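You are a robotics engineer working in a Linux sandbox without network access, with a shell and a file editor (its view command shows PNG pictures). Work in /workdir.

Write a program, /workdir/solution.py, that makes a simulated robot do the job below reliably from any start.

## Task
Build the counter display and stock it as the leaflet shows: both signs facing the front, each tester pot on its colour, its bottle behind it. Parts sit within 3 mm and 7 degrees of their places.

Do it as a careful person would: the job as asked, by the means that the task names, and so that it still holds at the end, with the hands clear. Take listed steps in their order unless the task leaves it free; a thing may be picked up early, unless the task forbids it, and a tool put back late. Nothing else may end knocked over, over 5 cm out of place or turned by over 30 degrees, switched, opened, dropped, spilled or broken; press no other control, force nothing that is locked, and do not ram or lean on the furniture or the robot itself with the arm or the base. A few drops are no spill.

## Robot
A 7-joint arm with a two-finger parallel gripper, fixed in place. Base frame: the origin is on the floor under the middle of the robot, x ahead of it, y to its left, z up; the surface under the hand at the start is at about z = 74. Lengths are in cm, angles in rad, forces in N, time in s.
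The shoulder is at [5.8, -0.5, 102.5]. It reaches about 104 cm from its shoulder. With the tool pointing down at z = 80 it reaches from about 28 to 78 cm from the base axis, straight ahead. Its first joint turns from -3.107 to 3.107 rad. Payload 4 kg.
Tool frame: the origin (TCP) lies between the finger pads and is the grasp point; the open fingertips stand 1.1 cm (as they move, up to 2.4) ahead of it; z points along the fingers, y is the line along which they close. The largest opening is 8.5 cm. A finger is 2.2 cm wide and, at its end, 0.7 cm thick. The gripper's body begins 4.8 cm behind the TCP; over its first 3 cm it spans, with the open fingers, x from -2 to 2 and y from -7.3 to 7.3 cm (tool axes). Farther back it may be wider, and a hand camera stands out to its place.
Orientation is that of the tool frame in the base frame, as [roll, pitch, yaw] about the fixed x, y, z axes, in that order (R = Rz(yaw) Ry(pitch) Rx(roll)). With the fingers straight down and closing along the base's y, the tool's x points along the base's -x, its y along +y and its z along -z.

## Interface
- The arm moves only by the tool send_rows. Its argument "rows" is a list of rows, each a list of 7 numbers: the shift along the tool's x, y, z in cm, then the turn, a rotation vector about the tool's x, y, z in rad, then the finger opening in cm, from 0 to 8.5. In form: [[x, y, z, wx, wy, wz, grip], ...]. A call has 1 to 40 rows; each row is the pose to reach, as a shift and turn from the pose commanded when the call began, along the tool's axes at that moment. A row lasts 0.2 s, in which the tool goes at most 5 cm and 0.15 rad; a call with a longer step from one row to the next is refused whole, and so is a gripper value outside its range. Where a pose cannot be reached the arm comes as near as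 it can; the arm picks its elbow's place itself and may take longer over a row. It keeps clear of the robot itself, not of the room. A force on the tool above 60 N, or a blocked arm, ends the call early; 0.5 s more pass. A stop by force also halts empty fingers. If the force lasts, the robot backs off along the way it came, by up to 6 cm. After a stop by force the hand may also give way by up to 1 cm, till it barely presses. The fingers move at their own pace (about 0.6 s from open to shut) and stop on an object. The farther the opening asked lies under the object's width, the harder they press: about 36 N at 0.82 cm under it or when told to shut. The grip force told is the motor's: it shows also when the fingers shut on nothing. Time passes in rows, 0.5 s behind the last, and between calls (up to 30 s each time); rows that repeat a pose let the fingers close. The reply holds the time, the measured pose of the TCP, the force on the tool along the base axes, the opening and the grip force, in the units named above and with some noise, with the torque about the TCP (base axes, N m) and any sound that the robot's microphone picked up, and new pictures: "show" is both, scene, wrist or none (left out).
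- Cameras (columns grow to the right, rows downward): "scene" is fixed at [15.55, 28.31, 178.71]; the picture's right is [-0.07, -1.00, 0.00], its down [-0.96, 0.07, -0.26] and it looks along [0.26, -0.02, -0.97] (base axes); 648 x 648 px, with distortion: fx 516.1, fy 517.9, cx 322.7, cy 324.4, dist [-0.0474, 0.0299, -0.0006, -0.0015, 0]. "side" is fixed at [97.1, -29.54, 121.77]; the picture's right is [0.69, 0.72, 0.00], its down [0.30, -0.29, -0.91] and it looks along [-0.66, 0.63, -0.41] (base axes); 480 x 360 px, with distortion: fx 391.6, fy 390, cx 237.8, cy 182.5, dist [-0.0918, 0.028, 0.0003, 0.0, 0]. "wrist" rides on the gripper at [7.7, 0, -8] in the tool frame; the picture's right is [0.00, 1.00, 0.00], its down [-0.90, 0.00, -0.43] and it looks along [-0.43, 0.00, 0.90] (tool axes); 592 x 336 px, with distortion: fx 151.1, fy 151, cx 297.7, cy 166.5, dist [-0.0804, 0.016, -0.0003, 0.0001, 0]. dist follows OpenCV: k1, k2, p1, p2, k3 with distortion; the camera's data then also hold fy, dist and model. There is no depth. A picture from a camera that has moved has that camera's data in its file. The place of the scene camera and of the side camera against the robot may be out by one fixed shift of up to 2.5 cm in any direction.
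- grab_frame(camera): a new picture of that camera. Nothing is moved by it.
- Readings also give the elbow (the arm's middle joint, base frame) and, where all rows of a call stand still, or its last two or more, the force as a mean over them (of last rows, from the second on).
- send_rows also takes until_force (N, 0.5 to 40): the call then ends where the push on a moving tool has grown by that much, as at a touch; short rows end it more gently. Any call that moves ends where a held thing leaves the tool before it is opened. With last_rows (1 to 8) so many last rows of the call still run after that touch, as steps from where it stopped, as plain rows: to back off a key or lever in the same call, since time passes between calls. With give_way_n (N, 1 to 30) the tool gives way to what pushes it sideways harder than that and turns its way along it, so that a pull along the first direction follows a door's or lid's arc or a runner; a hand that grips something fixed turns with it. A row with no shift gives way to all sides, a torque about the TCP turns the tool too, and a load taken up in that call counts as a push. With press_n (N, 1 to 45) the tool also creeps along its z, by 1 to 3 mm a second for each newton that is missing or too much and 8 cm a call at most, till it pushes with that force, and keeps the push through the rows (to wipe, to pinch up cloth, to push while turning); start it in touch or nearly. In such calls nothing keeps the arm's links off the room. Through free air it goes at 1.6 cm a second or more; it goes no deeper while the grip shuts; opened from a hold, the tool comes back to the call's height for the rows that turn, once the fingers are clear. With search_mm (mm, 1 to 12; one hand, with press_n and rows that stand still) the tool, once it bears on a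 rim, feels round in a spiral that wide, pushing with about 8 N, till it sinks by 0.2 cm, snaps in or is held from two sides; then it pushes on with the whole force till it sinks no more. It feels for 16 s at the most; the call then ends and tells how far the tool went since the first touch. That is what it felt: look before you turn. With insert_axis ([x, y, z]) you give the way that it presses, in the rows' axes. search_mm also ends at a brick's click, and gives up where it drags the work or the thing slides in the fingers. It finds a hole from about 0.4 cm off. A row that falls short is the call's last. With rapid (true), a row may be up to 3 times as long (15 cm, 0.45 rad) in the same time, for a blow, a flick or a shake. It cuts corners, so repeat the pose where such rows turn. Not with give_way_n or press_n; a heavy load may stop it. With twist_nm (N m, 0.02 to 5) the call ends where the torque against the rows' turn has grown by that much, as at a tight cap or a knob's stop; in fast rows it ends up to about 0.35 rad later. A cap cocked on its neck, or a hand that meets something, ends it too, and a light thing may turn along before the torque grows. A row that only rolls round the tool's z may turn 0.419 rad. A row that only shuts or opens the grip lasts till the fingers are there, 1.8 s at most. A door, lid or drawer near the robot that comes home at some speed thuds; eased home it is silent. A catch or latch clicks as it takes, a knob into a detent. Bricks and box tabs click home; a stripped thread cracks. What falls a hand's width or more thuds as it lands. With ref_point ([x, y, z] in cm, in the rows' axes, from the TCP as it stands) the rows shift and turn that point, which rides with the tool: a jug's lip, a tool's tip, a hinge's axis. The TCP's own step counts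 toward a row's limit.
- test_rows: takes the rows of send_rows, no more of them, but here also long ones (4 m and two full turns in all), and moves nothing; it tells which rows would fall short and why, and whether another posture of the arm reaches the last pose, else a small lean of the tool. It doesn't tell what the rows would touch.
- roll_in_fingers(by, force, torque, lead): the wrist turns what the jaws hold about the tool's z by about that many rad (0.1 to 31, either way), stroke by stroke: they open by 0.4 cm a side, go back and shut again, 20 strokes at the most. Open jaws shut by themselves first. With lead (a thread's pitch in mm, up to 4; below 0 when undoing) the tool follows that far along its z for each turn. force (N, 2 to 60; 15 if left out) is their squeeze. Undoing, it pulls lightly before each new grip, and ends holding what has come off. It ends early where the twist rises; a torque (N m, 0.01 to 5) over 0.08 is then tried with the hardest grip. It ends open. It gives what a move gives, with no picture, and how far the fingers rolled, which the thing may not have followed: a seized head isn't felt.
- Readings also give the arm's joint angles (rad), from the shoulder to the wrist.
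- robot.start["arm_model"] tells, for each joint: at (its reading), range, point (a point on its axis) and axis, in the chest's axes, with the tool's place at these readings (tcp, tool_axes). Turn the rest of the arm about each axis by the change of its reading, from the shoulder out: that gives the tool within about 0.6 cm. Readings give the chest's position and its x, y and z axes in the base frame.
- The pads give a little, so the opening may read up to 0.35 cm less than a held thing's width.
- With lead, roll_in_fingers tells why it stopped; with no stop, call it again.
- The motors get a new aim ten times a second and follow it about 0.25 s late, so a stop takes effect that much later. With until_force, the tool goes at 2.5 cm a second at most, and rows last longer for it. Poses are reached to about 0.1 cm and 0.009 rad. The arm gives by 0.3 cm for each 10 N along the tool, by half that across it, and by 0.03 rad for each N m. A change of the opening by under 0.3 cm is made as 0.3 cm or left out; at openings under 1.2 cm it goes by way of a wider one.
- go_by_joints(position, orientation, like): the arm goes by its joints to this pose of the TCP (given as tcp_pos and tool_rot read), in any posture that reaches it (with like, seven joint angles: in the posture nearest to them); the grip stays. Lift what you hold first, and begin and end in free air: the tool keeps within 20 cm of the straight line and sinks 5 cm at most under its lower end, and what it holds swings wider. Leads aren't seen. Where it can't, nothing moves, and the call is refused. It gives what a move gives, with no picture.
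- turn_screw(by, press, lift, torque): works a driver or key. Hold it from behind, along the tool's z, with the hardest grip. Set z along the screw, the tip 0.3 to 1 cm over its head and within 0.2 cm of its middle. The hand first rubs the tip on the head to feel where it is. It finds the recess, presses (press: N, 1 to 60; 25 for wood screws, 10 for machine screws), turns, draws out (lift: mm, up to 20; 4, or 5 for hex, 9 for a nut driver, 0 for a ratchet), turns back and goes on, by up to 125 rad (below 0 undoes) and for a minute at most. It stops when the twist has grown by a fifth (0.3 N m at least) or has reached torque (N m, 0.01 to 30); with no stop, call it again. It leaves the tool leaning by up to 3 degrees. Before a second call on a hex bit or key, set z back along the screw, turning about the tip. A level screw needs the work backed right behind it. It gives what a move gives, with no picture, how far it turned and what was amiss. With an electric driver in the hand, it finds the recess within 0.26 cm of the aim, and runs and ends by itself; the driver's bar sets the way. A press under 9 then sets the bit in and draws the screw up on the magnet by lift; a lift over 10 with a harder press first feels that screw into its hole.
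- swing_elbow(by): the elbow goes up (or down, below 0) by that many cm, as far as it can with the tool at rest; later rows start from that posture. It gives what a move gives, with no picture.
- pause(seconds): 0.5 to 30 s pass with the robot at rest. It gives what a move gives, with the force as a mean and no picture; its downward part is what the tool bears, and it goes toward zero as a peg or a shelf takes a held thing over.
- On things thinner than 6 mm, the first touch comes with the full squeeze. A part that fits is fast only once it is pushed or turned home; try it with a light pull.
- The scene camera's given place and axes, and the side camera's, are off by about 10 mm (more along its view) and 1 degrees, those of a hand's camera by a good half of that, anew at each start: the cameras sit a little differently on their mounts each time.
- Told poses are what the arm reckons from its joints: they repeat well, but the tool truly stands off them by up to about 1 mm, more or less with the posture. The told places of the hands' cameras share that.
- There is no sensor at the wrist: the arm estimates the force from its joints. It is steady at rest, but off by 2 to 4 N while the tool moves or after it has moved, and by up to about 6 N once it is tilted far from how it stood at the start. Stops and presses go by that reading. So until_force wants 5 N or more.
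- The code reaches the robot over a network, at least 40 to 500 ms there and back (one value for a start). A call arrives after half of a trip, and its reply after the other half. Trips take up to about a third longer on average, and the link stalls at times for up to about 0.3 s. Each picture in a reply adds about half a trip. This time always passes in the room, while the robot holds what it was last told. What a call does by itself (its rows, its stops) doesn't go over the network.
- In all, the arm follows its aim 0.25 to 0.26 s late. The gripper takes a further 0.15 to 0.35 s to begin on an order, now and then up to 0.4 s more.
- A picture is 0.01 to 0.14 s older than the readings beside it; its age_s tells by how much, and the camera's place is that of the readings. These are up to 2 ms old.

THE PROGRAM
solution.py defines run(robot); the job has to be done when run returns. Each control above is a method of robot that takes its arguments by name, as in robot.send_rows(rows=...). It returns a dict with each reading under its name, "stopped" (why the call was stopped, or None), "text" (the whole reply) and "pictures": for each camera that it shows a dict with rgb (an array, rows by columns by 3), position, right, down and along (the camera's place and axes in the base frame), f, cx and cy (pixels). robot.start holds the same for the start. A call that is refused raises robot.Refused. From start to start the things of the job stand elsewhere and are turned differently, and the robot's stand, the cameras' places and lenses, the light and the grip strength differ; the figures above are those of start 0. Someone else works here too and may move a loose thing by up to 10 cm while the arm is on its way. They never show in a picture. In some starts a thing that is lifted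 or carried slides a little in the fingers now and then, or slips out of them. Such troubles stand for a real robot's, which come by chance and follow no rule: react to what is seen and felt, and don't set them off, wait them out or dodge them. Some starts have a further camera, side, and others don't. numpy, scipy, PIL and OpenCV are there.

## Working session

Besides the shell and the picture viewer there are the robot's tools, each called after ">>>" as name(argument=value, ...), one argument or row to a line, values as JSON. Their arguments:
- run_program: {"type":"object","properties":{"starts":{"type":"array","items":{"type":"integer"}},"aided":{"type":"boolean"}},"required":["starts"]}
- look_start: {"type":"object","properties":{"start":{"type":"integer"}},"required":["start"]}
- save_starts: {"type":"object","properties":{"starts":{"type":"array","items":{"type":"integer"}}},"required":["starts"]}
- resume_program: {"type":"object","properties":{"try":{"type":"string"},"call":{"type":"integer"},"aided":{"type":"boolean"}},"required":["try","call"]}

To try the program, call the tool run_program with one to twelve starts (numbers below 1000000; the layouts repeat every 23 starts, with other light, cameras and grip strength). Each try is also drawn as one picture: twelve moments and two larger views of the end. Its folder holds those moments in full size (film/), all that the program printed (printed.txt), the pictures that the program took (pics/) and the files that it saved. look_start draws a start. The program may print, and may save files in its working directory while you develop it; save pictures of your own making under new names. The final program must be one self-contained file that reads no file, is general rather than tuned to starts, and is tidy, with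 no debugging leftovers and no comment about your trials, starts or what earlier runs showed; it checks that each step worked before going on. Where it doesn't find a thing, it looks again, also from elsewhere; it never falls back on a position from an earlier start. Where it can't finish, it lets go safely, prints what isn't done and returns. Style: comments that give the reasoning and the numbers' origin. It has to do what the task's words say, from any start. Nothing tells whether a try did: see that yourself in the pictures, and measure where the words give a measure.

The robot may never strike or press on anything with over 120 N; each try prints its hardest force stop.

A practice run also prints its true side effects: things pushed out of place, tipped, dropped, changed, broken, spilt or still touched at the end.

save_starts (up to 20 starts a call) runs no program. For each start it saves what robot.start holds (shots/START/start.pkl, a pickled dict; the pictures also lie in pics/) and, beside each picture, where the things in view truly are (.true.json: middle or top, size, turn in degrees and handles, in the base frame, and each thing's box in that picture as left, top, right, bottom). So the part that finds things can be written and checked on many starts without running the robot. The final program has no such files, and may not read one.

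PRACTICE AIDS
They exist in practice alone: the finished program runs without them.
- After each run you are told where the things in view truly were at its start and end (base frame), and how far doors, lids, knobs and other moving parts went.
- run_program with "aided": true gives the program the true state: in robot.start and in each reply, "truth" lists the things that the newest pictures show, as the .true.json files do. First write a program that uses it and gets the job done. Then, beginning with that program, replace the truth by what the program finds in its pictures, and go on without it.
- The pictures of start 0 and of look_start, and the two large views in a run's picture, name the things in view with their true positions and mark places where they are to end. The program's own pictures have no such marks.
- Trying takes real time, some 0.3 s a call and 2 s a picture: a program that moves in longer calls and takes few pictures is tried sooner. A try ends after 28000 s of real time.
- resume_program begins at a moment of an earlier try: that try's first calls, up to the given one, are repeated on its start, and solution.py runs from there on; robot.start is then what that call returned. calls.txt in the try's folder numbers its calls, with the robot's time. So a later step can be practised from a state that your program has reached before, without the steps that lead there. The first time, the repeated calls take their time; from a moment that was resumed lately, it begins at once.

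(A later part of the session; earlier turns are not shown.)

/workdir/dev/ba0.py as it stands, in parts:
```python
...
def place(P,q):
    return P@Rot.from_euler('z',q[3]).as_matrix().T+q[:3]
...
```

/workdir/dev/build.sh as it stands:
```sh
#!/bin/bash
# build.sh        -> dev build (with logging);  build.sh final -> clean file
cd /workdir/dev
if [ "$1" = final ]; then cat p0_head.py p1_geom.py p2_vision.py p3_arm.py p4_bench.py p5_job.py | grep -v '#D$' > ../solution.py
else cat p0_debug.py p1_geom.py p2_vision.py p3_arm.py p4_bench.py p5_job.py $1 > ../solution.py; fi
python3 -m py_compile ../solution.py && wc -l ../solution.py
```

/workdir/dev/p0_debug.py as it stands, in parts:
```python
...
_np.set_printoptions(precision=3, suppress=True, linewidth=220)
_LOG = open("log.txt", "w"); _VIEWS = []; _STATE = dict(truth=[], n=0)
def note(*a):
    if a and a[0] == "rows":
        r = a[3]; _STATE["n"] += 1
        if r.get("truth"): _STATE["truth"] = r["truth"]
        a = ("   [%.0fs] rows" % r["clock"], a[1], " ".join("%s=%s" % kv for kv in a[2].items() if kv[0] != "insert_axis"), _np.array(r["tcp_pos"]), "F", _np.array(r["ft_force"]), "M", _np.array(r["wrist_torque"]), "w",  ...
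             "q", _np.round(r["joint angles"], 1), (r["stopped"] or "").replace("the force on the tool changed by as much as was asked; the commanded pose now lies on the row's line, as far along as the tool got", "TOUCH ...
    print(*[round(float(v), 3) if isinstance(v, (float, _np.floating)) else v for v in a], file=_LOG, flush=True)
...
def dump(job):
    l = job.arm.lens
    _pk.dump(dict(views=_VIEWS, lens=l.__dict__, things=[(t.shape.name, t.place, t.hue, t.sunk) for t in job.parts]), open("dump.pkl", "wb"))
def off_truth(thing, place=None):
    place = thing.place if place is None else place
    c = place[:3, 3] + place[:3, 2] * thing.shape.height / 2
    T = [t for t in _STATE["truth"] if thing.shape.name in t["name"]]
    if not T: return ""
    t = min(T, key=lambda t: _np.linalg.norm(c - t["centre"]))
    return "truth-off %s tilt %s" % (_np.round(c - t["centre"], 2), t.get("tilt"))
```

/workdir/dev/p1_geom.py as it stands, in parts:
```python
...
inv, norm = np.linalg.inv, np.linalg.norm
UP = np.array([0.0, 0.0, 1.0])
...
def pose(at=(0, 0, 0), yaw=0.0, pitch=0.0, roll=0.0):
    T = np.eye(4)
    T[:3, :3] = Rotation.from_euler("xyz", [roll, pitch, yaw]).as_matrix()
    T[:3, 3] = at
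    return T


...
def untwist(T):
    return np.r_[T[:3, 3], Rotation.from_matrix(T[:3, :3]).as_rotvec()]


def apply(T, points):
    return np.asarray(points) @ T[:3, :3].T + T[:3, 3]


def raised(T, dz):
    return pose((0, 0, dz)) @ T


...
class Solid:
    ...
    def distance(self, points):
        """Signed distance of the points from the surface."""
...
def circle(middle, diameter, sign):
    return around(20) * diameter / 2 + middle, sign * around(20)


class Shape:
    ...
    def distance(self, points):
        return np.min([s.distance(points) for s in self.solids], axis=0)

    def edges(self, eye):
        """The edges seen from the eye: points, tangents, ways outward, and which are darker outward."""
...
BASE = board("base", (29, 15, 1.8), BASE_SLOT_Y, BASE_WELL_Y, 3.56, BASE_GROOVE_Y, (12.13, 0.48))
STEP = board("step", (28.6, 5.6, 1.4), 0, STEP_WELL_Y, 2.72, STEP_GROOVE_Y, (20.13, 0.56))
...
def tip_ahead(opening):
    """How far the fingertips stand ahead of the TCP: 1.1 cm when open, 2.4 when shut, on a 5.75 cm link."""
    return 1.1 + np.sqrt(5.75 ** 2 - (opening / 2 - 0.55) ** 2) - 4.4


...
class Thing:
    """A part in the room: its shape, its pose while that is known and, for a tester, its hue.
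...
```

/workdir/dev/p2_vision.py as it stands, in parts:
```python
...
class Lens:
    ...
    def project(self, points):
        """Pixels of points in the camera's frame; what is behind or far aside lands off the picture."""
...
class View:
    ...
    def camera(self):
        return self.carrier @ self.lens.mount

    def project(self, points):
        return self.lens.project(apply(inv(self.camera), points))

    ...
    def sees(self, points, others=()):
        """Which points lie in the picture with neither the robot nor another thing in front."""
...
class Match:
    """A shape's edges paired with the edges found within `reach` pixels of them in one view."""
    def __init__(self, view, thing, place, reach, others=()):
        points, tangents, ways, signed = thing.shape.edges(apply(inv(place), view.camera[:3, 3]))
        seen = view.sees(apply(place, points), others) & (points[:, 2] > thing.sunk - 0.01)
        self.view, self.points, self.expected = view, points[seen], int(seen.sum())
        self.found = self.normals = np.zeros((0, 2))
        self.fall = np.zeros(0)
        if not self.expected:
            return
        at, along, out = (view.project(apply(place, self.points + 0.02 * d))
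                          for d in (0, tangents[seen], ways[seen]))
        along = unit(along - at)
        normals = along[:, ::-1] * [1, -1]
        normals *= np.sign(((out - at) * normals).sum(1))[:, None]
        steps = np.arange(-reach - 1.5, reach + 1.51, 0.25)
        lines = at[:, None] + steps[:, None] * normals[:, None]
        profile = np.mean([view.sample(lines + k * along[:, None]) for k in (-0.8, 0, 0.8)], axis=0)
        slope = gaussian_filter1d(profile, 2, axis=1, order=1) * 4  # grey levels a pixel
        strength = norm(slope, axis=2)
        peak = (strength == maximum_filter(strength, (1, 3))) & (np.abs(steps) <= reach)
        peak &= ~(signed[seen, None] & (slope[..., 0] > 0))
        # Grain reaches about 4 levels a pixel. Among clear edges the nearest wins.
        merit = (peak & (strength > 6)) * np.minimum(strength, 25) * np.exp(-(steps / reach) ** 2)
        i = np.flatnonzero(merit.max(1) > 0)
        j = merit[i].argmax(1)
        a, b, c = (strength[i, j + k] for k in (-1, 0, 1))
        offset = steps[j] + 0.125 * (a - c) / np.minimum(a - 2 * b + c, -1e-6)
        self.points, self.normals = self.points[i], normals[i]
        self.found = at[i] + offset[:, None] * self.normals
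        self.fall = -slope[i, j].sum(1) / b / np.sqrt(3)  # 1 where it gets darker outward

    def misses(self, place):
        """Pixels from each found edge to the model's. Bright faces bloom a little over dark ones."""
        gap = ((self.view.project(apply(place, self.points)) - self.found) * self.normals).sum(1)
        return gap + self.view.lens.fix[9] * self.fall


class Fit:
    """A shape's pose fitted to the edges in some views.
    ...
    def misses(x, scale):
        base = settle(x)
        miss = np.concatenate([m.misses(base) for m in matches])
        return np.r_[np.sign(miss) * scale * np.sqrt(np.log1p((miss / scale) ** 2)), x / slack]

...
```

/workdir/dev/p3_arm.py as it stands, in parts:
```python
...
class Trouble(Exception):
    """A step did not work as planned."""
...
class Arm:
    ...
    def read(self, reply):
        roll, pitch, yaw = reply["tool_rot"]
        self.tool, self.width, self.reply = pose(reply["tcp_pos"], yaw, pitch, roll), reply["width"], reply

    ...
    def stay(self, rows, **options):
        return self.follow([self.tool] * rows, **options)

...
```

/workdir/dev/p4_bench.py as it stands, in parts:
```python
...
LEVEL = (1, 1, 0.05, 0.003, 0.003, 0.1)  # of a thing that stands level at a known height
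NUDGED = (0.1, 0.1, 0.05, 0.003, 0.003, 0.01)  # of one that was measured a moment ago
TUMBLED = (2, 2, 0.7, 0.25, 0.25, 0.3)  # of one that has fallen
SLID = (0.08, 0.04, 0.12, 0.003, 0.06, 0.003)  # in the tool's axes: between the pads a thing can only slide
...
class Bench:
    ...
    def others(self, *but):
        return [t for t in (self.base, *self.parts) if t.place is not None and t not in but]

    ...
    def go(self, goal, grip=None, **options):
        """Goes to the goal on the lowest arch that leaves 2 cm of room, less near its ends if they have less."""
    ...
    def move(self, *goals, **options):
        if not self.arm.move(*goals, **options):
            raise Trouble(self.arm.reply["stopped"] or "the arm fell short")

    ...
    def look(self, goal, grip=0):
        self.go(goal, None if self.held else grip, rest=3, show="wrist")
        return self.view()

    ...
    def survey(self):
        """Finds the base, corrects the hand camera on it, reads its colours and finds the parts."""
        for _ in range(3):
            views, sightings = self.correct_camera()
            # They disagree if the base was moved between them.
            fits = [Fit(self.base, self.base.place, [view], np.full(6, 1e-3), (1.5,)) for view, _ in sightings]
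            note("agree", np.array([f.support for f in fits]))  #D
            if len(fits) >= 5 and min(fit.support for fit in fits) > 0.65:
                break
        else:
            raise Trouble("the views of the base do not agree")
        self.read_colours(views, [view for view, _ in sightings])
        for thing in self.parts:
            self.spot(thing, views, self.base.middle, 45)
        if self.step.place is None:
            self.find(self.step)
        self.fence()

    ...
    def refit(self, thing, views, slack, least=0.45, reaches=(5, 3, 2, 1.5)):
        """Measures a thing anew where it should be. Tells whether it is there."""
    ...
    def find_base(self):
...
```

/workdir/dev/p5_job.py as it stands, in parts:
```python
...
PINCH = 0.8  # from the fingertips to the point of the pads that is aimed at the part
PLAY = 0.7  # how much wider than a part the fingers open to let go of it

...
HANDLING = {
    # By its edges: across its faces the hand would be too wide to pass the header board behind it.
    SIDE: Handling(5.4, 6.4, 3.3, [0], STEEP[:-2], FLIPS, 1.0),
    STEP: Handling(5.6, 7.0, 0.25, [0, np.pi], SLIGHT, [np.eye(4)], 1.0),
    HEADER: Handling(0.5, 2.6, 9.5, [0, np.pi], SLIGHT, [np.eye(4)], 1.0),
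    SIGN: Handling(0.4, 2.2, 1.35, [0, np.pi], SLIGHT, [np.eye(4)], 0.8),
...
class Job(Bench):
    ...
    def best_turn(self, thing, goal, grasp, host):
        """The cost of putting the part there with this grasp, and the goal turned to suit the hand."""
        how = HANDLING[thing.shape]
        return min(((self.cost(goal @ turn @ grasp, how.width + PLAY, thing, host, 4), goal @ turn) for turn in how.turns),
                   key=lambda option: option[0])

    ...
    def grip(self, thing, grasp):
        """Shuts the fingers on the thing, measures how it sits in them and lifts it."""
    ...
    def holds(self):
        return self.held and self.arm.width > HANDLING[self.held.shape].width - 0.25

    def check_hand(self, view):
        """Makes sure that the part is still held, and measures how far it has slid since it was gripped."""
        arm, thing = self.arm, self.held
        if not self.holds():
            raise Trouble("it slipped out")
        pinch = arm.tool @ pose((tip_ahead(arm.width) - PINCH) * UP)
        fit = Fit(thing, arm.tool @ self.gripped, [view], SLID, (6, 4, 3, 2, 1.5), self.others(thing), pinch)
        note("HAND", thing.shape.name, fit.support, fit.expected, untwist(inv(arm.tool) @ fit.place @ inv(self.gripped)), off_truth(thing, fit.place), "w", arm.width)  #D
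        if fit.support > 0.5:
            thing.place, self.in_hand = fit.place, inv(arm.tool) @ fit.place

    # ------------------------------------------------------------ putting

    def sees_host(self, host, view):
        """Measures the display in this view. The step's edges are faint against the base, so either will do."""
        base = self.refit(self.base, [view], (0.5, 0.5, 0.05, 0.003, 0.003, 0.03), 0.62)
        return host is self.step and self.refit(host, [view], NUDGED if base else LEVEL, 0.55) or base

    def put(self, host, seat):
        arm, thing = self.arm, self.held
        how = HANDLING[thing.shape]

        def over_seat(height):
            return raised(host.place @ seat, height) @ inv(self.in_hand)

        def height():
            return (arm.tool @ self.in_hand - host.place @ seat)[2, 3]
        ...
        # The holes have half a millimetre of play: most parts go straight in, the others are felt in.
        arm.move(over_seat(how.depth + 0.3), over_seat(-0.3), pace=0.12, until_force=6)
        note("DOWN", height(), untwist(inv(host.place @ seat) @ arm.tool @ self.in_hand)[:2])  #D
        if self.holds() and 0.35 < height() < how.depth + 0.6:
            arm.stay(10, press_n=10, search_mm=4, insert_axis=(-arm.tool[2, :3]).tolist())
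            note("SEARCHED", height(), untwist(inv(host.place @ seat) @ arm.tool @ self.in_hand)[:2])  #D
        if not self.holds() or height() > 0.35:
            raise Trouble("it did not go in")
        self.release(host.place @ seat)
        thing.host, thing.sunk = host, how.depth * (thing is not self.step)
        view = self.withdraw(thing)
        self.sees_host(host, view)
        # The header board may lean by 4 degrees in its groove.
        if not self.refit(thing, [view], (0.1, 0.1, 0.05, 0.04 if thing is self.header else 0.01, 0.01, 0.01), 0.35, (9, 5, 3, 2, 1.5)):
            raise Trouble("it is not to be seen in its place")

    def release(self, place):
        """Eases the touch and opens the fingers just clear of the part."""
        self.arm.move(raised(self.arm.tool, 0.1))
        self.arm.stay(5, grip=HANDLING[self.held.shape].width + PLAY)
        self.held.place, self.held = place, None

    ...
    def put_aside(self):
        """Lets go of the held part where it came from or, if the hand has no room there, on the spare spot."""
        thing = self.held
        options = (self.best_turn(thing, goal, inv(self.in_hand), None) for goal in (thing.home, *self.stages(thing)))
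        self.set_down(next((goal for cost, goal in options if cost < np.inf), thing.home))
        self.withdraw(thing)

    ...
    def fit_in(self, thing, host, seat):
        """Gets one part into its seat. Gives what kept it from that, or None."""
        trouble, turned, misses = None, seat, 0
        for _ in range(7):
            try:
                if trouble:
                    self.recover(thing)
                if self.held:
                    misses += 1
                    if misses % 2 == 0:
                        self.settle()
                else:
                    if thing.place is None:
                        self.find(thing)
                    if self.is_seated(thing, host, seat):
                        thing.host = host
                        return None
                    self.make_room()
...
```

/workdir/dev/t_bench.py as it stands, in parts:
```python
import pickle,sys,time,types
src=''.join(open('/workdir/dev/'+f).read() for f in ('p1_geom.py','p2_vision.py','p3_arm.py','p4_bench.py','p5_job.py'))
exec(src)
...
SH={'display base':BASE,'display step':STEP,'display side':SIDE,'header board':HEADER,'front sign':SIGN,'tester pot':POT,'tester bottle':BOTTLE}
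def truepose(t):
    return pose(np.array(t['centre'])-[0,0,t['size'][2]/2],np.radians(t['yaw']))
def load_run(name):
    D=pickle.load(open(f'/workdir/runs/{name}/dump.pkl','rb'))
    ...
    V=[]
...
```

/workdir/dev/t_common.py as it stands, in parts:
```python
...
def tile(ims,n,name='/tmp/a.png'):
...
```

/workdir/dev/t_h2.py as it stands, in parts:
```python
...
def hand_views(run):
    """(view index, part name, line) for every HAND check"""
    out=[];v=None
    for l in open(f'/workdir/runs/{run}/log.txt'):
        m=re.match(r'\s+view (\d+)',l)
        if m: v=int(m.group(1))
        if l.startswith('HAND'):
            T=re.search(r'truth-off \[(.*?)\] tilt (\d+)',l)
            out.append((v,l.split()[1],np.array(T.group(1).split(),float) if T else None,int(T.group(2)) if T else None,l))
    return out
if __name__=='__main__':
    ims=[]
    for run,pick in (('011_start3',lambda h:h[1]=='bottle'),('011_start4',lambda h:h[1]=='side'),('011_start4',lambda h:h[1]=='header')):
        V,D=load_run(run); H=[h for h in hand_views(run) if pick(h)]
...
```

```bash
cd /workdir/dev; python3 - <<'EOF'
s=open('p5_job.py').read()
old=s[s.index('    def check_hand'):s.index('    # ------------------------------------------------------------ putting')]
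s=s.replace(old,'''    def check_hand(self, view):
        """Makes sure that the part is still held, and measures its foot's place if it has clearly moved in the grip.

        How far it has slid down hardly shows to a camera that looks along it, so that is left to touch.
        """
        arm, thing = self.arm, self.held
        if not self.holds():
            raise Trouble("it slipped out")
        thing.place, others = arm.tool @ self.gripped, self.others(thing)
        pinch = arm.tool @ pose((tip_ahead(arm.width) - PINCH) * UP)
        unmoved = Fit(thing, thing.place, [view], FIXED, (1.5,), others)
        fit = max((Fit(thing, raised(thing.place, -down), [view], SLID, others=others, frame=pinch) for down in (0, 0.4, 0.8, 1.2)),
                  key=lambda fit: fit.support)
        note("HAND", thing.shape.name, unmoved.support, fit.support, fit.expected, "foot", (fit.place - thing.place)[:3, 3], "r", untwist(inv(arm.tool) @ fit.place @ inv(self.gripped))[4], off_truth(thing), "w", arm.width)  #D
        _HANDS.append((view.number, thing.shape.name, thing.place, [(t.shape.name, t.place) for t in others]))  #D
        if fit.support > max(0.55, unmoved.support + 0.15):
            thing.place = raised(fit.place, (thing.place - fit.place)[2, 3])
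        self.in_hand = inv(arm.tool) @ thing.place

''')
old=s[s.index('    def put(self, host, seat)'):s.index('        self.release(host.place @ seat)')]
s=s.replace(old,'''    def holding_at(self, place, height=0.0):
        """The tool's pose at which the held part is that high over the place."""
        return raised(place, height) @ inv(self.in_hand)

    def height_over(self, place):
        return (self.arm.tool @ self.in_hand - place)[2, 3]

    def lower(self, place, start):
        """Lowers the part from that height over the place till it touches; gives its height then."""
        self.arm.move(self.holding_at(place, start), self.holding_at(place, -1), pace=0.15, until_force=6)
        if not self.holds():
            raise Trouble("it slipped out")
        return self.height_over(place)

    def hover(self, host, seat):
        """Brings the part over its seat, following the base if that was moved. Gives the seat, turned anew if so."""
        depth = HANDLING[self.held.shape].depth
        for _ in range(3):
            view = self.look(self.holding_at(host.place @ seat, depth + 3.5))
            self.check_hand(view)
            if self.sees_host(host, view):
                return seat
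            note("HOST MOVED")  #D
            before = self.base.place
            self.find_base()
            if norm((self.base.place - before)[:3, 3]) < 0.5:
                break
            cost, goal = self.best_turn(self.held, host.place @ seat, inv(self.in_hand), host)
            if cost == np.inf:
                self.put_aside()
                raise Trouble("the base was moved out of this grasp's reach")
            seat = inv(host.place) @ goal
        self.go(self.holding_at(host.place @ seat, depth + 3.5))
        return seat

    def insert(self, place, aside):
        """Gets the part down to the bottom of its hole. `aside` is a place next to it, where it meets the rim."""
        arm, depth = self.arm, HANDLING[self.held.shape].depth
        # The holes have half a millimetre of play: most parts go straight in.
        height = self.lower(place, self.height_over(place))
        note("DOWN", height)  #D
        if height > SEATED:
            # It stands on the rim, or it has slid down in the fingers. A touch next to the hole tells which.
            self.move(self.holding_at(place, height + depth + 0.3), pace=0.4, rest=0)
            slid = max(self.lower(aside, height + depth + 0.3) - depth, 0)
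            sink = inv(arm.tool) @ raised(arm.tool, -slid)
            self.gripped, self.in_hand = sink @ self.gripped, sink @ self.in_hand
            self.move(raised(arm.tool, 0.5), pace=0.4, rest=0)
            height = self.lower(place, depth + 0.5)
            note("FELT", slid, height)  #D
        if SEATED < height < depth + 0.6:
            arm.stay(10, press_n=10, search_mm=4, insert_axis=(-arm.tool[2, :3]).tolist())
            note("SEARCHED", self.height_over(place), untwist(inv(place) @ arm.tool @ self.in_hand)[:2])  #D
        if not self.holds() or self.height_over(place) > SEATED:
            raise Trouble("it did not go in")

    def put(self, host, seat):
        thing, how = self.held, HANDLING[self.held.shape]
        seat = self.hover(host, seat)
        self.arm.move(self.holding_at(host.place @ seat, how.depth + 1.6), pace=0.4, until_force=8, rest=3, show="wrist")
        view = self.view()
        self.check_hand(view)
        if not self.sees_host(host, view, NUDGED) and not self.sees_host(host, view):
            raise Trouble("the display is not where it was")
        self.insert(host.place @ seat, host.place @ pose((0, -0.6, 0)) @ seat)
''')
s=s.replace('''PLAY = 0.7  # how much''','''SEATED = 0.35  # a part that stops lower than this over its seat is in: the holes are at least 0.8 cm deep
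PLAY = 0.7  # how much''')
open('p5_job.py','w').write(s)
s=open('p0_debug.py').read()
s=s.replace('_VIEWS = [];','_VIEWS = []; _HANDS = [];').replace('dict(views=_VIEWS,','dict(views=_VIEWS, hands=_HANDS,')
open('p0_debug.py','w').write(s)
s=open('p4_bench.py').read()
s=s.replace("NUDGED = (0.1,","FIXED = (1e-3,) * 6\nNUDGED = (0.1,").replace("np.full(6, 1e-3)","FIXED")
open('p4_bench.py','w').write(s)
EOF
for s in 0 8 3 4; do sed 's/  */ /g; s/\[ /[/g; s/truth-off/T/' ../runs/011_start$s/log.txt | awk '/=====/{p=$2} /^fit (base|step)/{ if ($2=="base" || p=="header" || p=="bottle") printf "%s%s:%s ", substr(p,1,1), substr($2,1,1), substr($4,2,3)}' ; echo; done
```

```text
sb:.97 sb:.93 sb:.84 sb:.99 sb:.99 sb:.95 sb:.97 sb:.97 sb:.99 hb:.94 hs:.91 hs:.82 hb:.94 hs:.65 bb:.95 bs:.86 bs:.87 bb:.94 bs:.87 bb:.94 bs:.85 bs:.80 bb:.95 bs:.82 bb:.95 bs:.75 bs:.76 bb:.95 bs:.71 bb:.96 bs:.72 bs:.76 bb:.96 bs:.71 bb:.97 bs:.79 bs:.78 bb:.95 bs:.69 pb:.87 pb:.87 pb:.82 pb:.84 pb:.81 pb:.85 pb:.83 pb:.81 pb:.81 pb:.91 pb:.87 pb:.85 pb:.90 pb:.87 pb:.89 fb:.71 fb:.47 fb:.51 fb:.94 
sb:.95 sb:.97 sb:.88 sb:.97 sb:.97 sb:.97 sb:.97 sb:.95 sb:.94 hb:.90 hs:.80 hs:.74 hb:.86 hs:.73 bb:.94 bs:.91 bs:.92 bb:.93 bs:.90 bb:.93 bs:.81 bs:.82 bb:.94 bs:.84 bb:.95 bs:.75 bs:.76 bb:.95 bs:.75 bb:.97 bs:.74 bs:.77 bb:.98 bs:.73 bb:.75 bs:.35 bs:.43 bb:.72 bs:.38 pb:.81 pb:.78 pb:.78 pb:.87 pb:.79 pb:.81 pb:.83 pb:.76 pb:.80 pb:.89 pb:.88 pb:.82 pb:.88 pb:.85 pb:.82 fb:.77 fb:.60 fb:.72 
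sb:.99 sb:.99 sb:.95 sb:.90 sb:.98 sb:.98 sb:.91 sb:.99 sb:.99 sb:.98 hb:.94 hs:.90 hs:.72 hb:.90 hs:.71 bb:.83 bs:.63 bs:.61 bb:.73 bs:.74 bs:.65 bb:.87 bs:.55 bs:.51 bb:.90 bs:.56 bb:.88 bs:.48 bs:.46 bb:.91 bs:.50 bb:.94 bs:.78 bs:.88 bb:.97 bs:.85 bb:.97 bs:.84 bs:.80 bb:.98 bs:.82 bb:.99 bs:.83 bs:.82 bb:.98 bs:.79 pb:.86 pb:.87 pb:.79 pb:.85 pb:.88 pb:.79 pb:.86 pb:.83 pb:.86 pb:.88 pb:.91 pb:.91 pb:.89 pb:.86 pb:.82 fb:.54 fb:.63 fb:.53 fb:.91 
sb:.98 sb:.95 sb:.88 sb:.97 sb:.98 sb:.99 sb:.98 sb:.99 sb:.99 sb:.98 sb:.99 sb:.98 sb:.96 hb:.92 hs:.76 hs:.77 hb:.92 hs:.85 hs:.71 hb:.95 hs:.84 hs:.82 hb:.95 hs:.80 bb:.92 bs:.91 bs:.91 bb:.93 bs:.89 bb:.94 bs:.85 bs:.87 bb:.95 bs:.83 bb:.94 bs:.85 bs:.84 bb:.95 bs:.82 bb:.95 bs:.84 bs:.87 bb:.94 bs:.85 bb:.96 bs:.81 bs:.80 bb:.97 bs:.84 pb:.94 pb:.87 pb:.87 pb:.93 pb:.91 pb:.88 pb:.91 pb:.89 pb:.89 pb:.97 pb:.99 pb:.96 pb:.89 pb:.91 pb:.89 fb:.74 fb:.88 fb:.70 
```

```bash
cd /workdir/dev; cat > t_ov.py <<'EOF'
from t_bench import *
import t_common as tc, re
def overlay(view,thing,others,f=2.2,crop=None):
    m=Match(view,thing,thing.place,1.5,others); im=cv2.resize(view.rgb[...,::-1].astype(np.uint8),None,fx=f,fy=f,interpolation=cv2.INTER_CUBIC)
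    P=apply(thing.place,thing.shape.edges(apply(inv(thing.place),view.camera[:3,3]))[0]); P=P[view.sees(P,others)]
    for u in view.project(P): cv2.circle(im,tuple(np.round((u+.5)*f-.5).astype(int)),1,(0,0,255),-1)
    ok=np.abs(m.misses(thing.place))<.8
    for u in view.project(apply(thing.place,m.points[ok])): cv2.circle(im,tuple(np.round((u+.5)*f-.5).astype(int)),1,(0,255,0),-1)
    return im
def views_of(run,k):
    out=[];n=0
    for l in open(f'/workdir/runs/{run}/log.txt'):
        n+=l.startswith('=====')
        m=re.match(r'\s+view (\d+)',l)
        if m and n==k: out.append(int(m.group(1)))
    return out
if __name__=='__main__':
    ims=[]
    for run,k,pick,shape in (('011_start0',15,4,BASE),('011_start3',15,3,BASE),('011_start8',9,2,STEP),('011_start3',6,-3,STEP)):
        V,D=load_run(run); v=V[views_of(run,k)[pick]]
        T=[Thing(SH[t['name']],truepose(t)) for t in v.truth if t['name'] in SH]
        th=[t for t in T if t.shape is shape][0]; oth=[t for t in T if t is not th]
        f=Fit(th,th.place,[v],(.2,.2,.05,.003,.003,.02),others=oth); th.place=f.place; print(f.support,f.expected)
        ims.append(overlay(v,th,oth)[:560,250:1050])
    tc.tile(ims,2)
EOF
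python3 t_ov.py
```

```text
0.4999353813701312 69
0.5327088262610022 48
0.39944737625793225 136
0.5873110389316615 171
```

View /tmp/a.png

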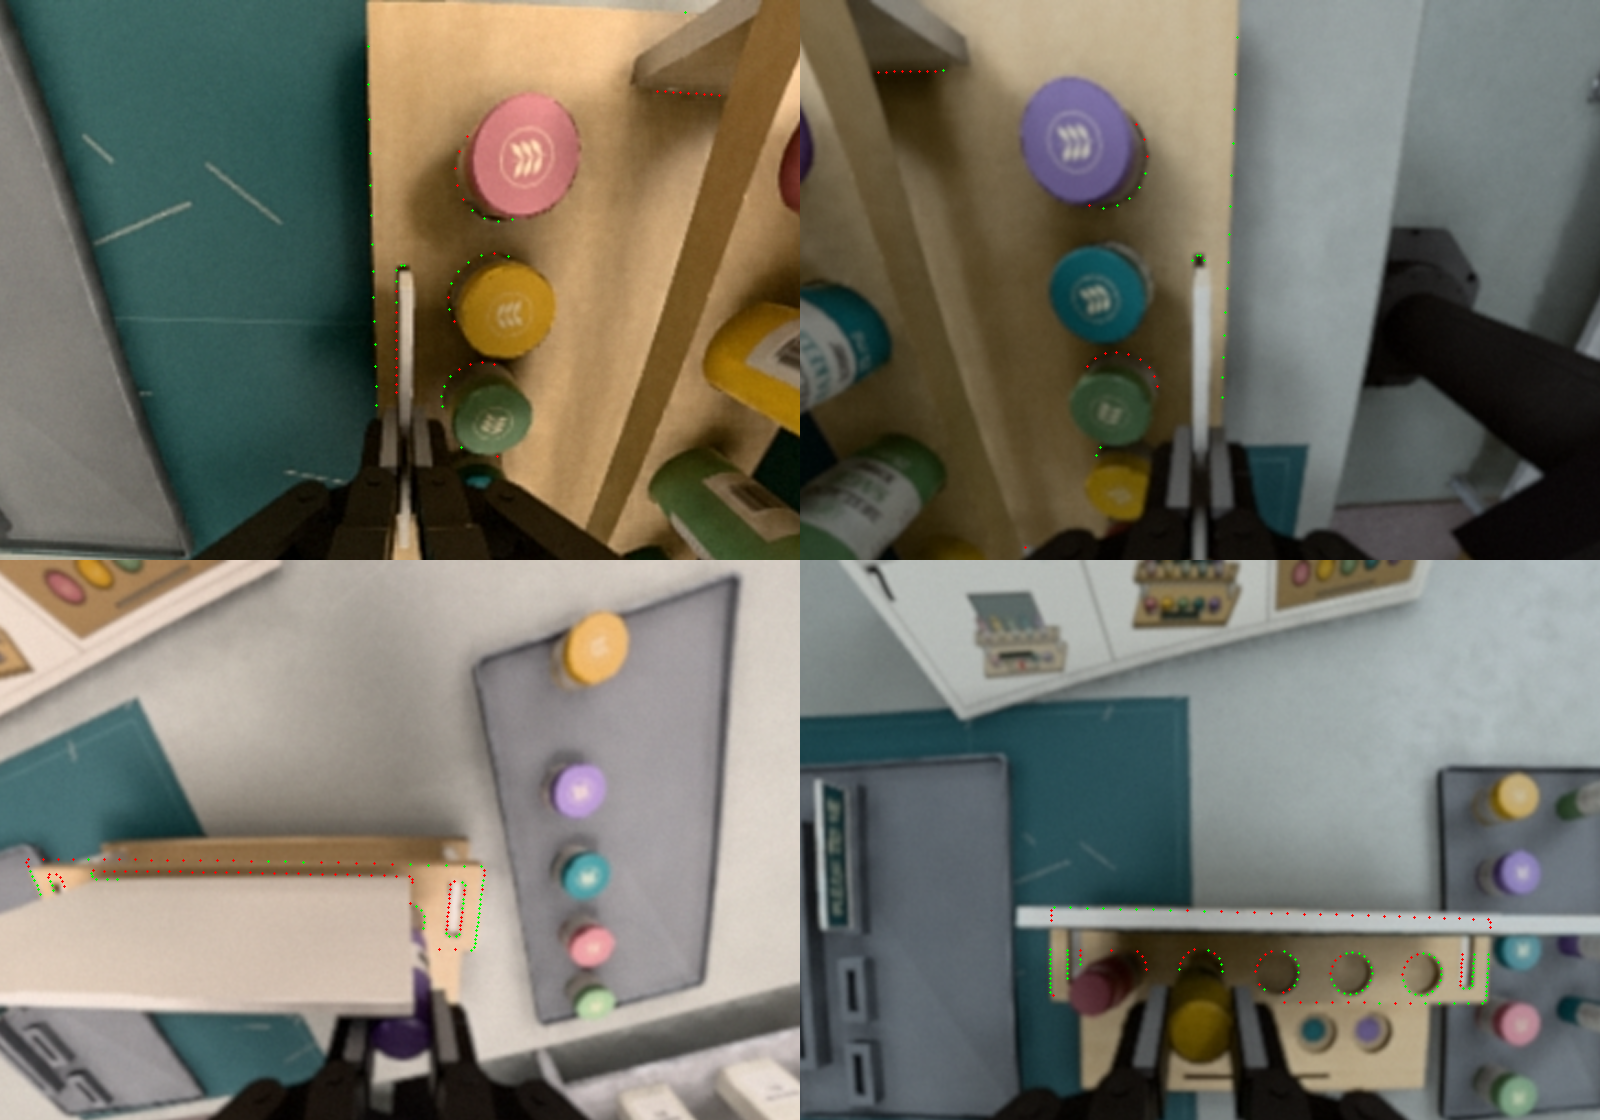

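```bash
cd /workdir/dev; python3 - <<'EOF'
s=open('p2_vision.py').read()
old='''        seen = view.sees(apply(place, points), others) & (points[:, 2] > thing.sunk - 0.01)
'''
new='''        seen = view.sees(apply(place, points), others) & (points[:, 2] > thing.sunk - 0.01)
        for other in others:  # the rim of a filled hole is no clear edge
            seen &= other.distance(apply(place, points)) > 0.25
'''
assert old in s; open('p2_vision.py','w').write(s.replace(old,new))
s=open('p5_job.py').read()
old=s[s.index('    def insert(self'):s.index('        self.release(host.place @ seat)')]
s=s.replace(old,'''    def insert(self, place, aside):
        """Gets the part down to the bottom of its hole. `aside` is a place next to it, where it meets the rim."""
        arm, depth = self.arm, HANDLING[self.held.shape].depth
        # The holes have half a millimetre of play: most parts go straight in.
        height = self.lower(place, self.height_over(place))
        note("DOWN", height)  #D
        if height > SEATED:
            # It stands on the rim, or it has slid down in the fingers. A touch next to the hole tells which.
            self.move(self.holding_at(place, height + depth + 0.3), pace=0.4, rest=0)
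            slid = max(self.lower(aside, height + depth + 0.3) - depth, 0)
            self.move(raised(arm.tool, 0.5), pace=0.4, rest=0)
            place = raised(place, slid)
            height = self.lower(place, depth + 0.5)
            note("FELT", slid, height)  #D
        if SEATED < height < depth + 0.6:
            arm.stay(10, press_n=10, search_mm=4, insert_axis=(-arm.tool[2, :3]).tolist())
            note("SEARCHED", self.height_over(place), untwist(inv(place) @ arm.tool @ self.in_hand)[:2])  #D
        if not self.holds() or abs(self.height_over(place)) > SEATED:
            raise Trouble("it did not go in")

    def put(self, host, seat):
        thing, how = self.held, HANDLING[self.held.shape]
        seat = self.hover(host, seat)
        self.arm.move(self.holding_at(host.place @ seat, how.depth + 1.6), pace=0.4, until_force=8, rest=3, show="wrist")
        view = self.view()
        self.check_hand(view)
        if not self.sees_host(host, view, NUDGED, 0.45):
            raise Trouble("the display is not where it was")
        self.insert(host.place @ seat, host.place @ pose((0, -0.6, 0)) @ seat)
''')
old=s[s.index('    def sees_host'):s.index('    def holding_at')]
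s=s.replace(old,'''    def sees_host(self, host, view, slack=(0.5, 0.5, 0.05, 0.003, 0.003, 0.03), least=0.62):
        """Measures the display in this view. The step's edges are faint against the base, so either will do."""
        base = self.refit(self.base, [view], slack, least)
        return host is self.step and self.refit(host, [view], NUDGED if base else slack, least - 0.07) or base

''')
s=s.replace('''                    misses += 1
                    if misses % 2 == 0:''','''                    self.find_base()
                    misses += 1
                    if misses % 2 == 0:''')
s=s.replace("is in: the holes are at least 0.8 cm deep","is in: the holes are at least 0.8 cm deep").replace("a part that stops lower than this over its seat","a part that stops this near its seat's height")
open('p5_job.py','w').write(s)
EOF
python3 t_ov.py; ./build.sh
```

```text
0.6923889055654658 38
0.7039241630472517 18
0.5376334461307507 94
0.5921559788877894 167
1524 ../solution.py
```

>>> run_program(
  starts=[1,2,5,6,9,10],
  aided=true,
)

```text
start 1: the program ran to its end; ended at 845 s after 212 calls; force stops 0; side effects: none; picture: runs/012_start1/film.png
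truly, at the start (base frame, cm): display base middle [48.4, 37.6, 74.9], turned -146.0 degrees; display side middle [19.8, 64.3, 77.8], turned -45.0 degrees; display side middle [14.5, 59.0, 77.8], turned -45.0 degrees; display step middle [28.7, 61.2, 75.1], turned 45.0 degrees; header board middle [18.9, 70.9, 80.9], turned 45.0 degrees; front sign middle [27.9, 72.5, 76.0], turned 45.0 degrees; tester pot middle [57.8, 23.2, 76.0], turned -47.0 degrees; tester bottle middle [72.4, 25.8, 78.0], turned -47.0 degrees; tester pot middle [71.5, 35.8, 76.0], turned -47.0 degrees; tester bottle middle [58.7, 13.2, 78.0], turned -47.0 degrees; tester pot middle [53.3, 19.0, 76.0], turned -47.0 degrees; tester bottle middle [76.9, 30.0, 78.0], turned -47.0 degrees; tester pot middle [62.4, 27.4, 76.0], turned -47.0 degrees; tester bottle middle [63.3, 17.4, 78.0], turned -47.0 degrees; tester pot middle [67.0, 31.6, 76.0], turned -47.0 degrees; tester bottle middle [67.8, 21.6, 78.0], turned -47.0 degrees
truly, at the end (base frame, cm): display base middle [48.4, 37.7, 74.9], turned -146.0 degrees; display side middle [61.4, 41.3, 78.0], turned -146.0 degrees; display side middle [40.2, 26.9, 78.0], turned -146.0 degrees; display step middle [50.8, 34.1, 81.0], turned -146.0 degrees; header board middle [16.8, 72.7, 80.9], turned 41.0 degrees; front sign middle [26.0, 73.7, 76.0], turned 41.0 degrees; tester pot middle [54.8, 45.2, 76.6], turned 76.0 degrees; tester bottle middle [58.2, 40.3, 84.5], turned -118.0 degrees; tester pot middle [50.9, 42.6, 76.6], turned -135.0 degrees; tester bottle middle [54.3, 37.5, 84.5], turned -134.0 degrees; tester pot middle [46.9, 39.8, 76.6], turned -179.0 degrees; tester bottle middle [50.2, 34.7, 84.5], turned -43.0 degrees; tester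 pot middle [42.9, 37.1, 76.6], turned -131.0 degrees; tester bottle middle [46.3, 32.2, 84.5], turned -162.0 degrees; tester pot middle [38.9, 34.5, 76.6], turned -180.0 degrees; tester bottle middle [42.4, 29.4, 84.5], turned -163.0 degrees
Not done: a header board is not in its place; no grasp suits it.
Not done: a front sign is not in its place; no grasp suits it.

start 2: the program ran to its end; ended at 677 s after 189 calls; force stops 0; side effects: none; picture: runs/012_start2/film.png
truly, at the start (base frame, cm): display base middle [49.7, 29.8, 74.9], turned -45.0 degrees; display side middle [26.9, 50.2, 77.8], turned -45.0 degrees; display side middle [21.6, 44.9, 77.8], turned -45.0 degrees; display step middle [35.7, 47.0, 75.1], turned 45.0 degrees; header board middle [26.0, 56.8, 80.9], turned 45.0 degrees; front sign middle [35.0, 58.3, 76.0], turned 45.0 degrees; tester pot middle [66.1, 9.1, 76.0], turned -46.0 degrees; tester bottle middle [80.6, 11.9, 78.0], turned -46.0 degrees; tester pot middle [79.6, 21.9, 76.0], turned -46.0 degrees; tester bottle middle [67.1, -1.0, 78.0], turned -46.0 degrees; tester pot middle [61.6, 4.8, 76.0], turned -46.0 degrees; tester bottle middle [86.2, 17.2, 78.0], turned 164.0 degrees; tester pot middle [70.6, 13.4, 76.0], turned -46.0 degrees; tester bottle middle [71.6, 3.3, 78.0], turned -46.0 degrees; tester pot middle [75.1, 17.7, 76.0], turned -46.0 degrees; tester bottle middle [76.1, 7.6, 78.0], turned -46.0 degrees
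truly, at the end (base frame, cm): display base middle [49.7, 29.8, 74.9], turned -45.0 degrees; display side middle [61.8, 23.7, 78.0], turned 135.0 degrees; display side middle [43.8, 41.9, 78.0], turned 135.0 degrees; display step middle [52.9, 32.8, 81.0], turned -45.0 degrees; header board middle [54.1, 34.1, 87.0], turned -45.0 degrees; front sign middle [45.3, 25.3, 76.4], turned -45.0 degrees; tester pot middle [41.2, 34.7, 76.6], turned 164.0 degrees; tester bottle middle [45.4, 39.0, 84.5], turned -32.0 degrees; tester pot middle [44.5, 31.3, 76.6], turned -15.0 degrees; tester bottle middle [48.8, 35.6, 84.5], turned -77.0 degrees; tester pot middle [47.9, 27.9, 76.6], turned 153.0 degrees; tester bottle middle [52.3, 32.2, 84.5], turned 178.0 degrees; tester pot middle [51.3, 24.5, 76.6], turned -13.0 degrees; tester bottle middle [55.6, 28.9, 84.5], turned -15.0 degrees; tester pot middle [54.7, 21.1, 76.6], turned -12.0 degrees; tester bottle middle [59.0, 25.3, 84.5], turned 90.0 degrees

start 5: the program ran to its end; ended at 3509 s after 802 calls; force stops 0; side effects: tester bottle green on the floor; picture: runs/012_start5/film.png
truly, at the start (base frame, cm): display base middle [50.1, 37.4, 74.9], turned 136.0 degrees; display side middle [23.3, 53.7, 77.8], turned -45.0 degrees; display side middle [18.0, 48.4, 77.8], turned -45.0 degrees; display step middle [32.2, 50.6, 75.1], turned 45.0 degrees; header board middle [22.4, 60.3, 80.9], turned 45.0 degrees; front sign middle [31.5, 61.9, 76.0], turned 45.0 degrees; tester pot middle [62.7, 11.2, 76.0], turned -46.0 degrees; tester bottle middle [77.2, 14.0, 78.0], turned -46.0 degrees; tester pot middle [76.7, 22.3, 76.0], turned -145.0 degrees; tester bottle middle [63.8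, 1.1, 78.0], turned -46.0 degrees; tester pot middle [58.3, 6.9, 76.0], turned -46.0 degrees; tester bottle middle [81.7, 18.3, 78.0], turned -46.0 degrees; tester pot middle [67.2, 15.5, 76.0], turned -46.0 degrees; tester bottle middle [68.3, 5.4, 78.0], turned -46.0 degrees; tester pot middle [71.7, 19.8, 76.0], turned -46.0 degrees; tester bottle middle [72.7, 9.7, 78.0], turned -46.0 degrees
truly, at the end (base frame, cm): display base middle [50.1, 37.4, 74.9], turned 136.0 degrees; display side middle [56.5, 25.6, 78.2], turned 136.0 degrees; display side middle [38.5, 44.7, 78.5], turned 158.0 degrees; display step middle [42.8, 46.0, 76.5], turned 87.0 degrees; header board middle [61.4, 50.3, 74.2], turned 146.0 degrees; front sign middle [54.5, 41.9, 76.4], turned 136.0 degrees; tester pot middle [63.3, 8.1, 76.0], turned 63.0 degrees; tester bottle middle [60.9, 40.0, 75.3], turned -124.0 degrees; tester pot middle [55.4, 35.9, 76.6], turned 21.0 degrees; tester bottle middle [49.2, 41.6, 77.1], turned -66.0 degrees; tester pot middle [51.8, 39.2, 76.6], turned -168.0 degrees; tester bottle middle [16.8, 31.3, 1.3], turned 73.0 degrees; tester pot middle [48.5, 38.1, 77.5], turned 19.0 degrees; tester bottle middle [67.2, 5.2, 78.0], turned 95.0 degrees; tester pot middle [71.7, 19.8, 76.0], turned 60.0 degrees; tester bottle middle [73.0, 9.3, 78.0], turned -154.0 degrees
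Not done: a step is not in its place; it is nowhere to be seen.
Not done: a header board is not in its place; its print is not to be seen.
Not done: a bottle is not in its place; no grasp suits it.
Not done: a bottle is not in its place; no grasp suits it.
Not done: a bottle is not in its place; it is nowhere to be seen.
Not done: a bottle is not in its place; the base is nowhere to be seen.
Not done: a bottle is not in its place; the base is nowhere to be seen.
Not done: a pot is not in its place; the base is nowhere to be seen.
Not done: a pot is not in its place; it did not go in.

start 6: the program ran to its end; ended at 919 s after 222 calls; force stops 0; side effects: none; picture: runs/012_start6/film.png
truly, at the start (base frame, cm): display base middle [51.6, 37.2, 74.9], turned -146.0 degrees; display side middle [26.9, 57.3, 77.8], turned -45.0 degrees; display side middle [21.6, 52.0, 77.8], turned -45.0 degrees; display step middle [35.7, 54.1, 75.1], turned 45.0 degrees; header board middle [26.0, 63.8, 80.9], turned 45.0 degrees; front sign middle [35.0, 65.4, 76.0], turned 45.0 degrees; tester pot middle [65.1, 15.9, 76.0], turned -49.0 degrees; tester bottle middle [79.7, 18.1, 78.0], turned -49.0 degrees; tester pot middle [79.1, 28.2, 76.0], turned -49.0 degrees; tester bottle middle [65.7, 5.8, 78.0], turned -49.0 degrees; tester pot middle [60.4, 11.9, 76.0], turned -49.0 degrees; tester bottle middle [84.3, 22.1, 78.0], turned -49.0 degrees; tester pot middle [69.7, 20.0, 76.0], turned -49.0 degrees; tester bottle middle [70.3, 9.9, 78.0], turned -49.0 degrees; tester pot middle [74.4, 24.1, 76.0], turned -49.0 degrees; tester bottle middle [75.0, 14.0, 78.0], turned -49.0 degrees
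truly, at the end (base frame, cm): display base middle [51.6, 37.2, 74.9], turned -146.0 degrees; display side middle [64.7, 40.8, 78.0], turned -146.0 degrees; display side middle [43.4, 26.6, 78.0], turned -146.0 degrees; display step middle [54.0, 33.7, 81.0], turned -146.0 degrees; header board middle [55.1, 32.3, 87.0], turned -146.0 degrees; front sign middle [48.2, 42.5, 76.4], turned -146.0 degrees; tester pot middle [58.2, 44.7, 76.6], turned -130.0 degrees; tester bottle middle [61.5, 39.8, 84.5], turned -149.0 degrees; tester pot middle [54.2, 42.1, 76.6], turned -120.0 degrees; tester bottle middle [57.5, 37.1, 84.5], turned 64.0 degrees; tester pot middle [50.3, 39.3, 76.6], turned 136.0 degrees; tester bottle middle [53.5, 34.5, 84.5], turned -164.0 degrees; tester pot middle [46.3, 36.7, 76.6], turned -133.0 degrees; tester bottle middle [49.6, 31.8, 84.5], turned -179.0 degrees; tester pot middle [42.3, 34.0, 76.6], turned -133.0 degrees; tester bottle middle [45.5, 29.2, 84.5], turned -180.0 degrees

start 9: the program ran to its end; ended at 753 s after 209 calls; force stops 0; side effects: none; picture: runs/012_start9/film.png
truly, at the start (base frame, cm): display base middle [43.4, 32.4, 74.9], turned 58.0 degrees; display side middle [12.7, 57.3, 77.8], turned -45.0 degrees; display side middle [7.4, 52.0, 77.8], turned -45.0 degrees; display step middle [21.6, 54.1, 75.1], turned 45.0 degrees; header board middle [11.8, 63.8, 80.9], turned 45.0 degrees; front sign middle [20.9, 65.4, 76.0], turned 45.0 degrees; tester pot middle [52.0, 15.1, 76.0], turned -45.0 degrees; tester bottle middle [66.4, 18.3, 78.0], turned -45.0 degrees; tester pot middle [64.8, 29.1, 76.0], turned -68.0 degrees; tester bottle middle [53.3, 5.1, 78.0], turned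 -45.0 degrees; tester pot middle [47.6, 10.7, 76.0], turned -45.0 degrees; tester bottle middle [70.8, 22.8, 78.0], turned -45.0 degrees; tester pot middle [56.4, 19.5, 76.0], turned -45.0 degrees; tester bottle middle [57.7, 9.5, 78.0], turned -45.0 degrees; tester pot middle [60.7, 24.0, 76.0], turned -45.0 degrees; tester bottle middle [62.0, 13.9, 78.0], turned -45.0 degrees
truly, at the end (base frame, cm): display base middle [43.3, 32.2, 74.9], turned 57.0 degrees; display side middle [46.6, 45.3, 78.0], turned -123.0 degrees; display side middle [32.8, 23.7, 78.0], turned -123.0 degrees; display step middle [39.7, 34.5, 81.0], turned 57.0 degrees; header board middle [38.2, 35.4, 87.0], turned 57.0 degrees; front sign middle [48.6, 28.8, 76.4], turned 57.0 degrees; tester pot middle [40.3, 22.8, 76.6], turned 14.0 degrees; tester bottle middle [35.3, 25.9, 84.5], turned 27.0 degrees; tester pot middle [42.9, 26.7, 76.6], turned 49.0 degrees; tester bottle middle [37.9, 29.9, 84.5], turned 32.0 degrees; tester pot middle [45.4, 30.9, 76.6], turned -180.0 degrees; tester bottle middle [40.4, 34.0, 84.5], turned 134.0 degrees; tester pot middle [48.1, 34.9, 76.6], turned -41.0 degrees; tester bottle middle [43.1, 38.0, 84.5], turned -105.0 degrees; tester pot middle [50.6, 38.8, 76.6], turned 46.0 degrees; tester bottle middle [45.6, 42.0, 84.5], turned -73.0 degrees

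start 10: the program ran to its end; ended at 659 s after 188 calls; force stops 0; side effects: none; picture: runs/012_start10/film.png
truly, at the start (base frame, cm): display base middle [46.7, 34.5, 74.9], turned 26.0 degrees; display side middle [23.3, 53.7, 77.8], turned -45.0 degrees; display side middle [18.0, 48.4, 77.8], turned -45.0 degrees; display step middle [32.2, 50.6, 75.1], turned 45.0 degrees; header board middle [22.4, 60.3, 80.9], turned 45.0 degrees; front sign middle [31.5, 61.9, 76.0], turned 45.0 degrees; tester pot middle [62.0, 11.3, 76.0], turned -27.0 degrees; tester bottle middle [76.3, 14.7, 78.0], turned -47.0 degrees; tester pot middle [75.4, 24.8, 76.0], turned -47.0 degrees; tester bottle middle [62.7, 2.1, 78.0], turned -47.0 degrees; tester pot middle [57.2, 7.9, 76.0], turned -47.0 degrees; tester bottle middle [80.9, 18.9, 78.0], turned -47.0 degrees; tester pot middle [66.3, 16.3, 76.0], turned -47.0 degrees; tester bottle middle [67.2, 6.3, 78.0], turned -47.0 degrees; tester pot middle [70.9, 20.6, 76.0], turned -47.0 degrees; tester bottle middle [71.8, 10.5, 78.0], turned -47.0 degrees
truly, at the end (base frame, cm): display base middle [46.7, 34.5, 74.9], turned 26.0 degrees; display side middle [33.3, 32.7, 78.0], turned 26.0 degrees; display side middle [56.4, 44.0, 78.0], turned -154.0 degrees; display step middle [44.9, 38.3, 81.0], turned 26.0 degrees; header board middle [44.1, 40.0, 87.0], turned 26.0 degrees; front sign middle [49.5, 28.8, 76.4], turned 26.0 degrees; tester pot middle [39.2, 27.9, 76.6], turned -107.0 degrees; tester bottle middle [36.6, 33.3, 84.5], turned 11.0 degrees; tester pot middle [43.6, 30.0, 76.6], turned 39.0 degrees; tester bottle middle [41.0, 35.4, 84.5], turned -126.0 degrees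; tester pot middle [47.8, 32.1, 76.6], turned -33.0 degrees; tester bottle middle [45.3, 37.5, 84.5], turned 11.0 degrees; tester pot middle [52.2, 34.3, 76.6], turned 57.0 degrees; tester bottle middle [49.7, 39.6, 84.5], turned -123.0 degrees; tester pot middle [56.5, 36.4, 76.6], turned 41.0 degrees; tester bottle middle [53.9, 41.7, 84.5], turned -110.0 degrees
```

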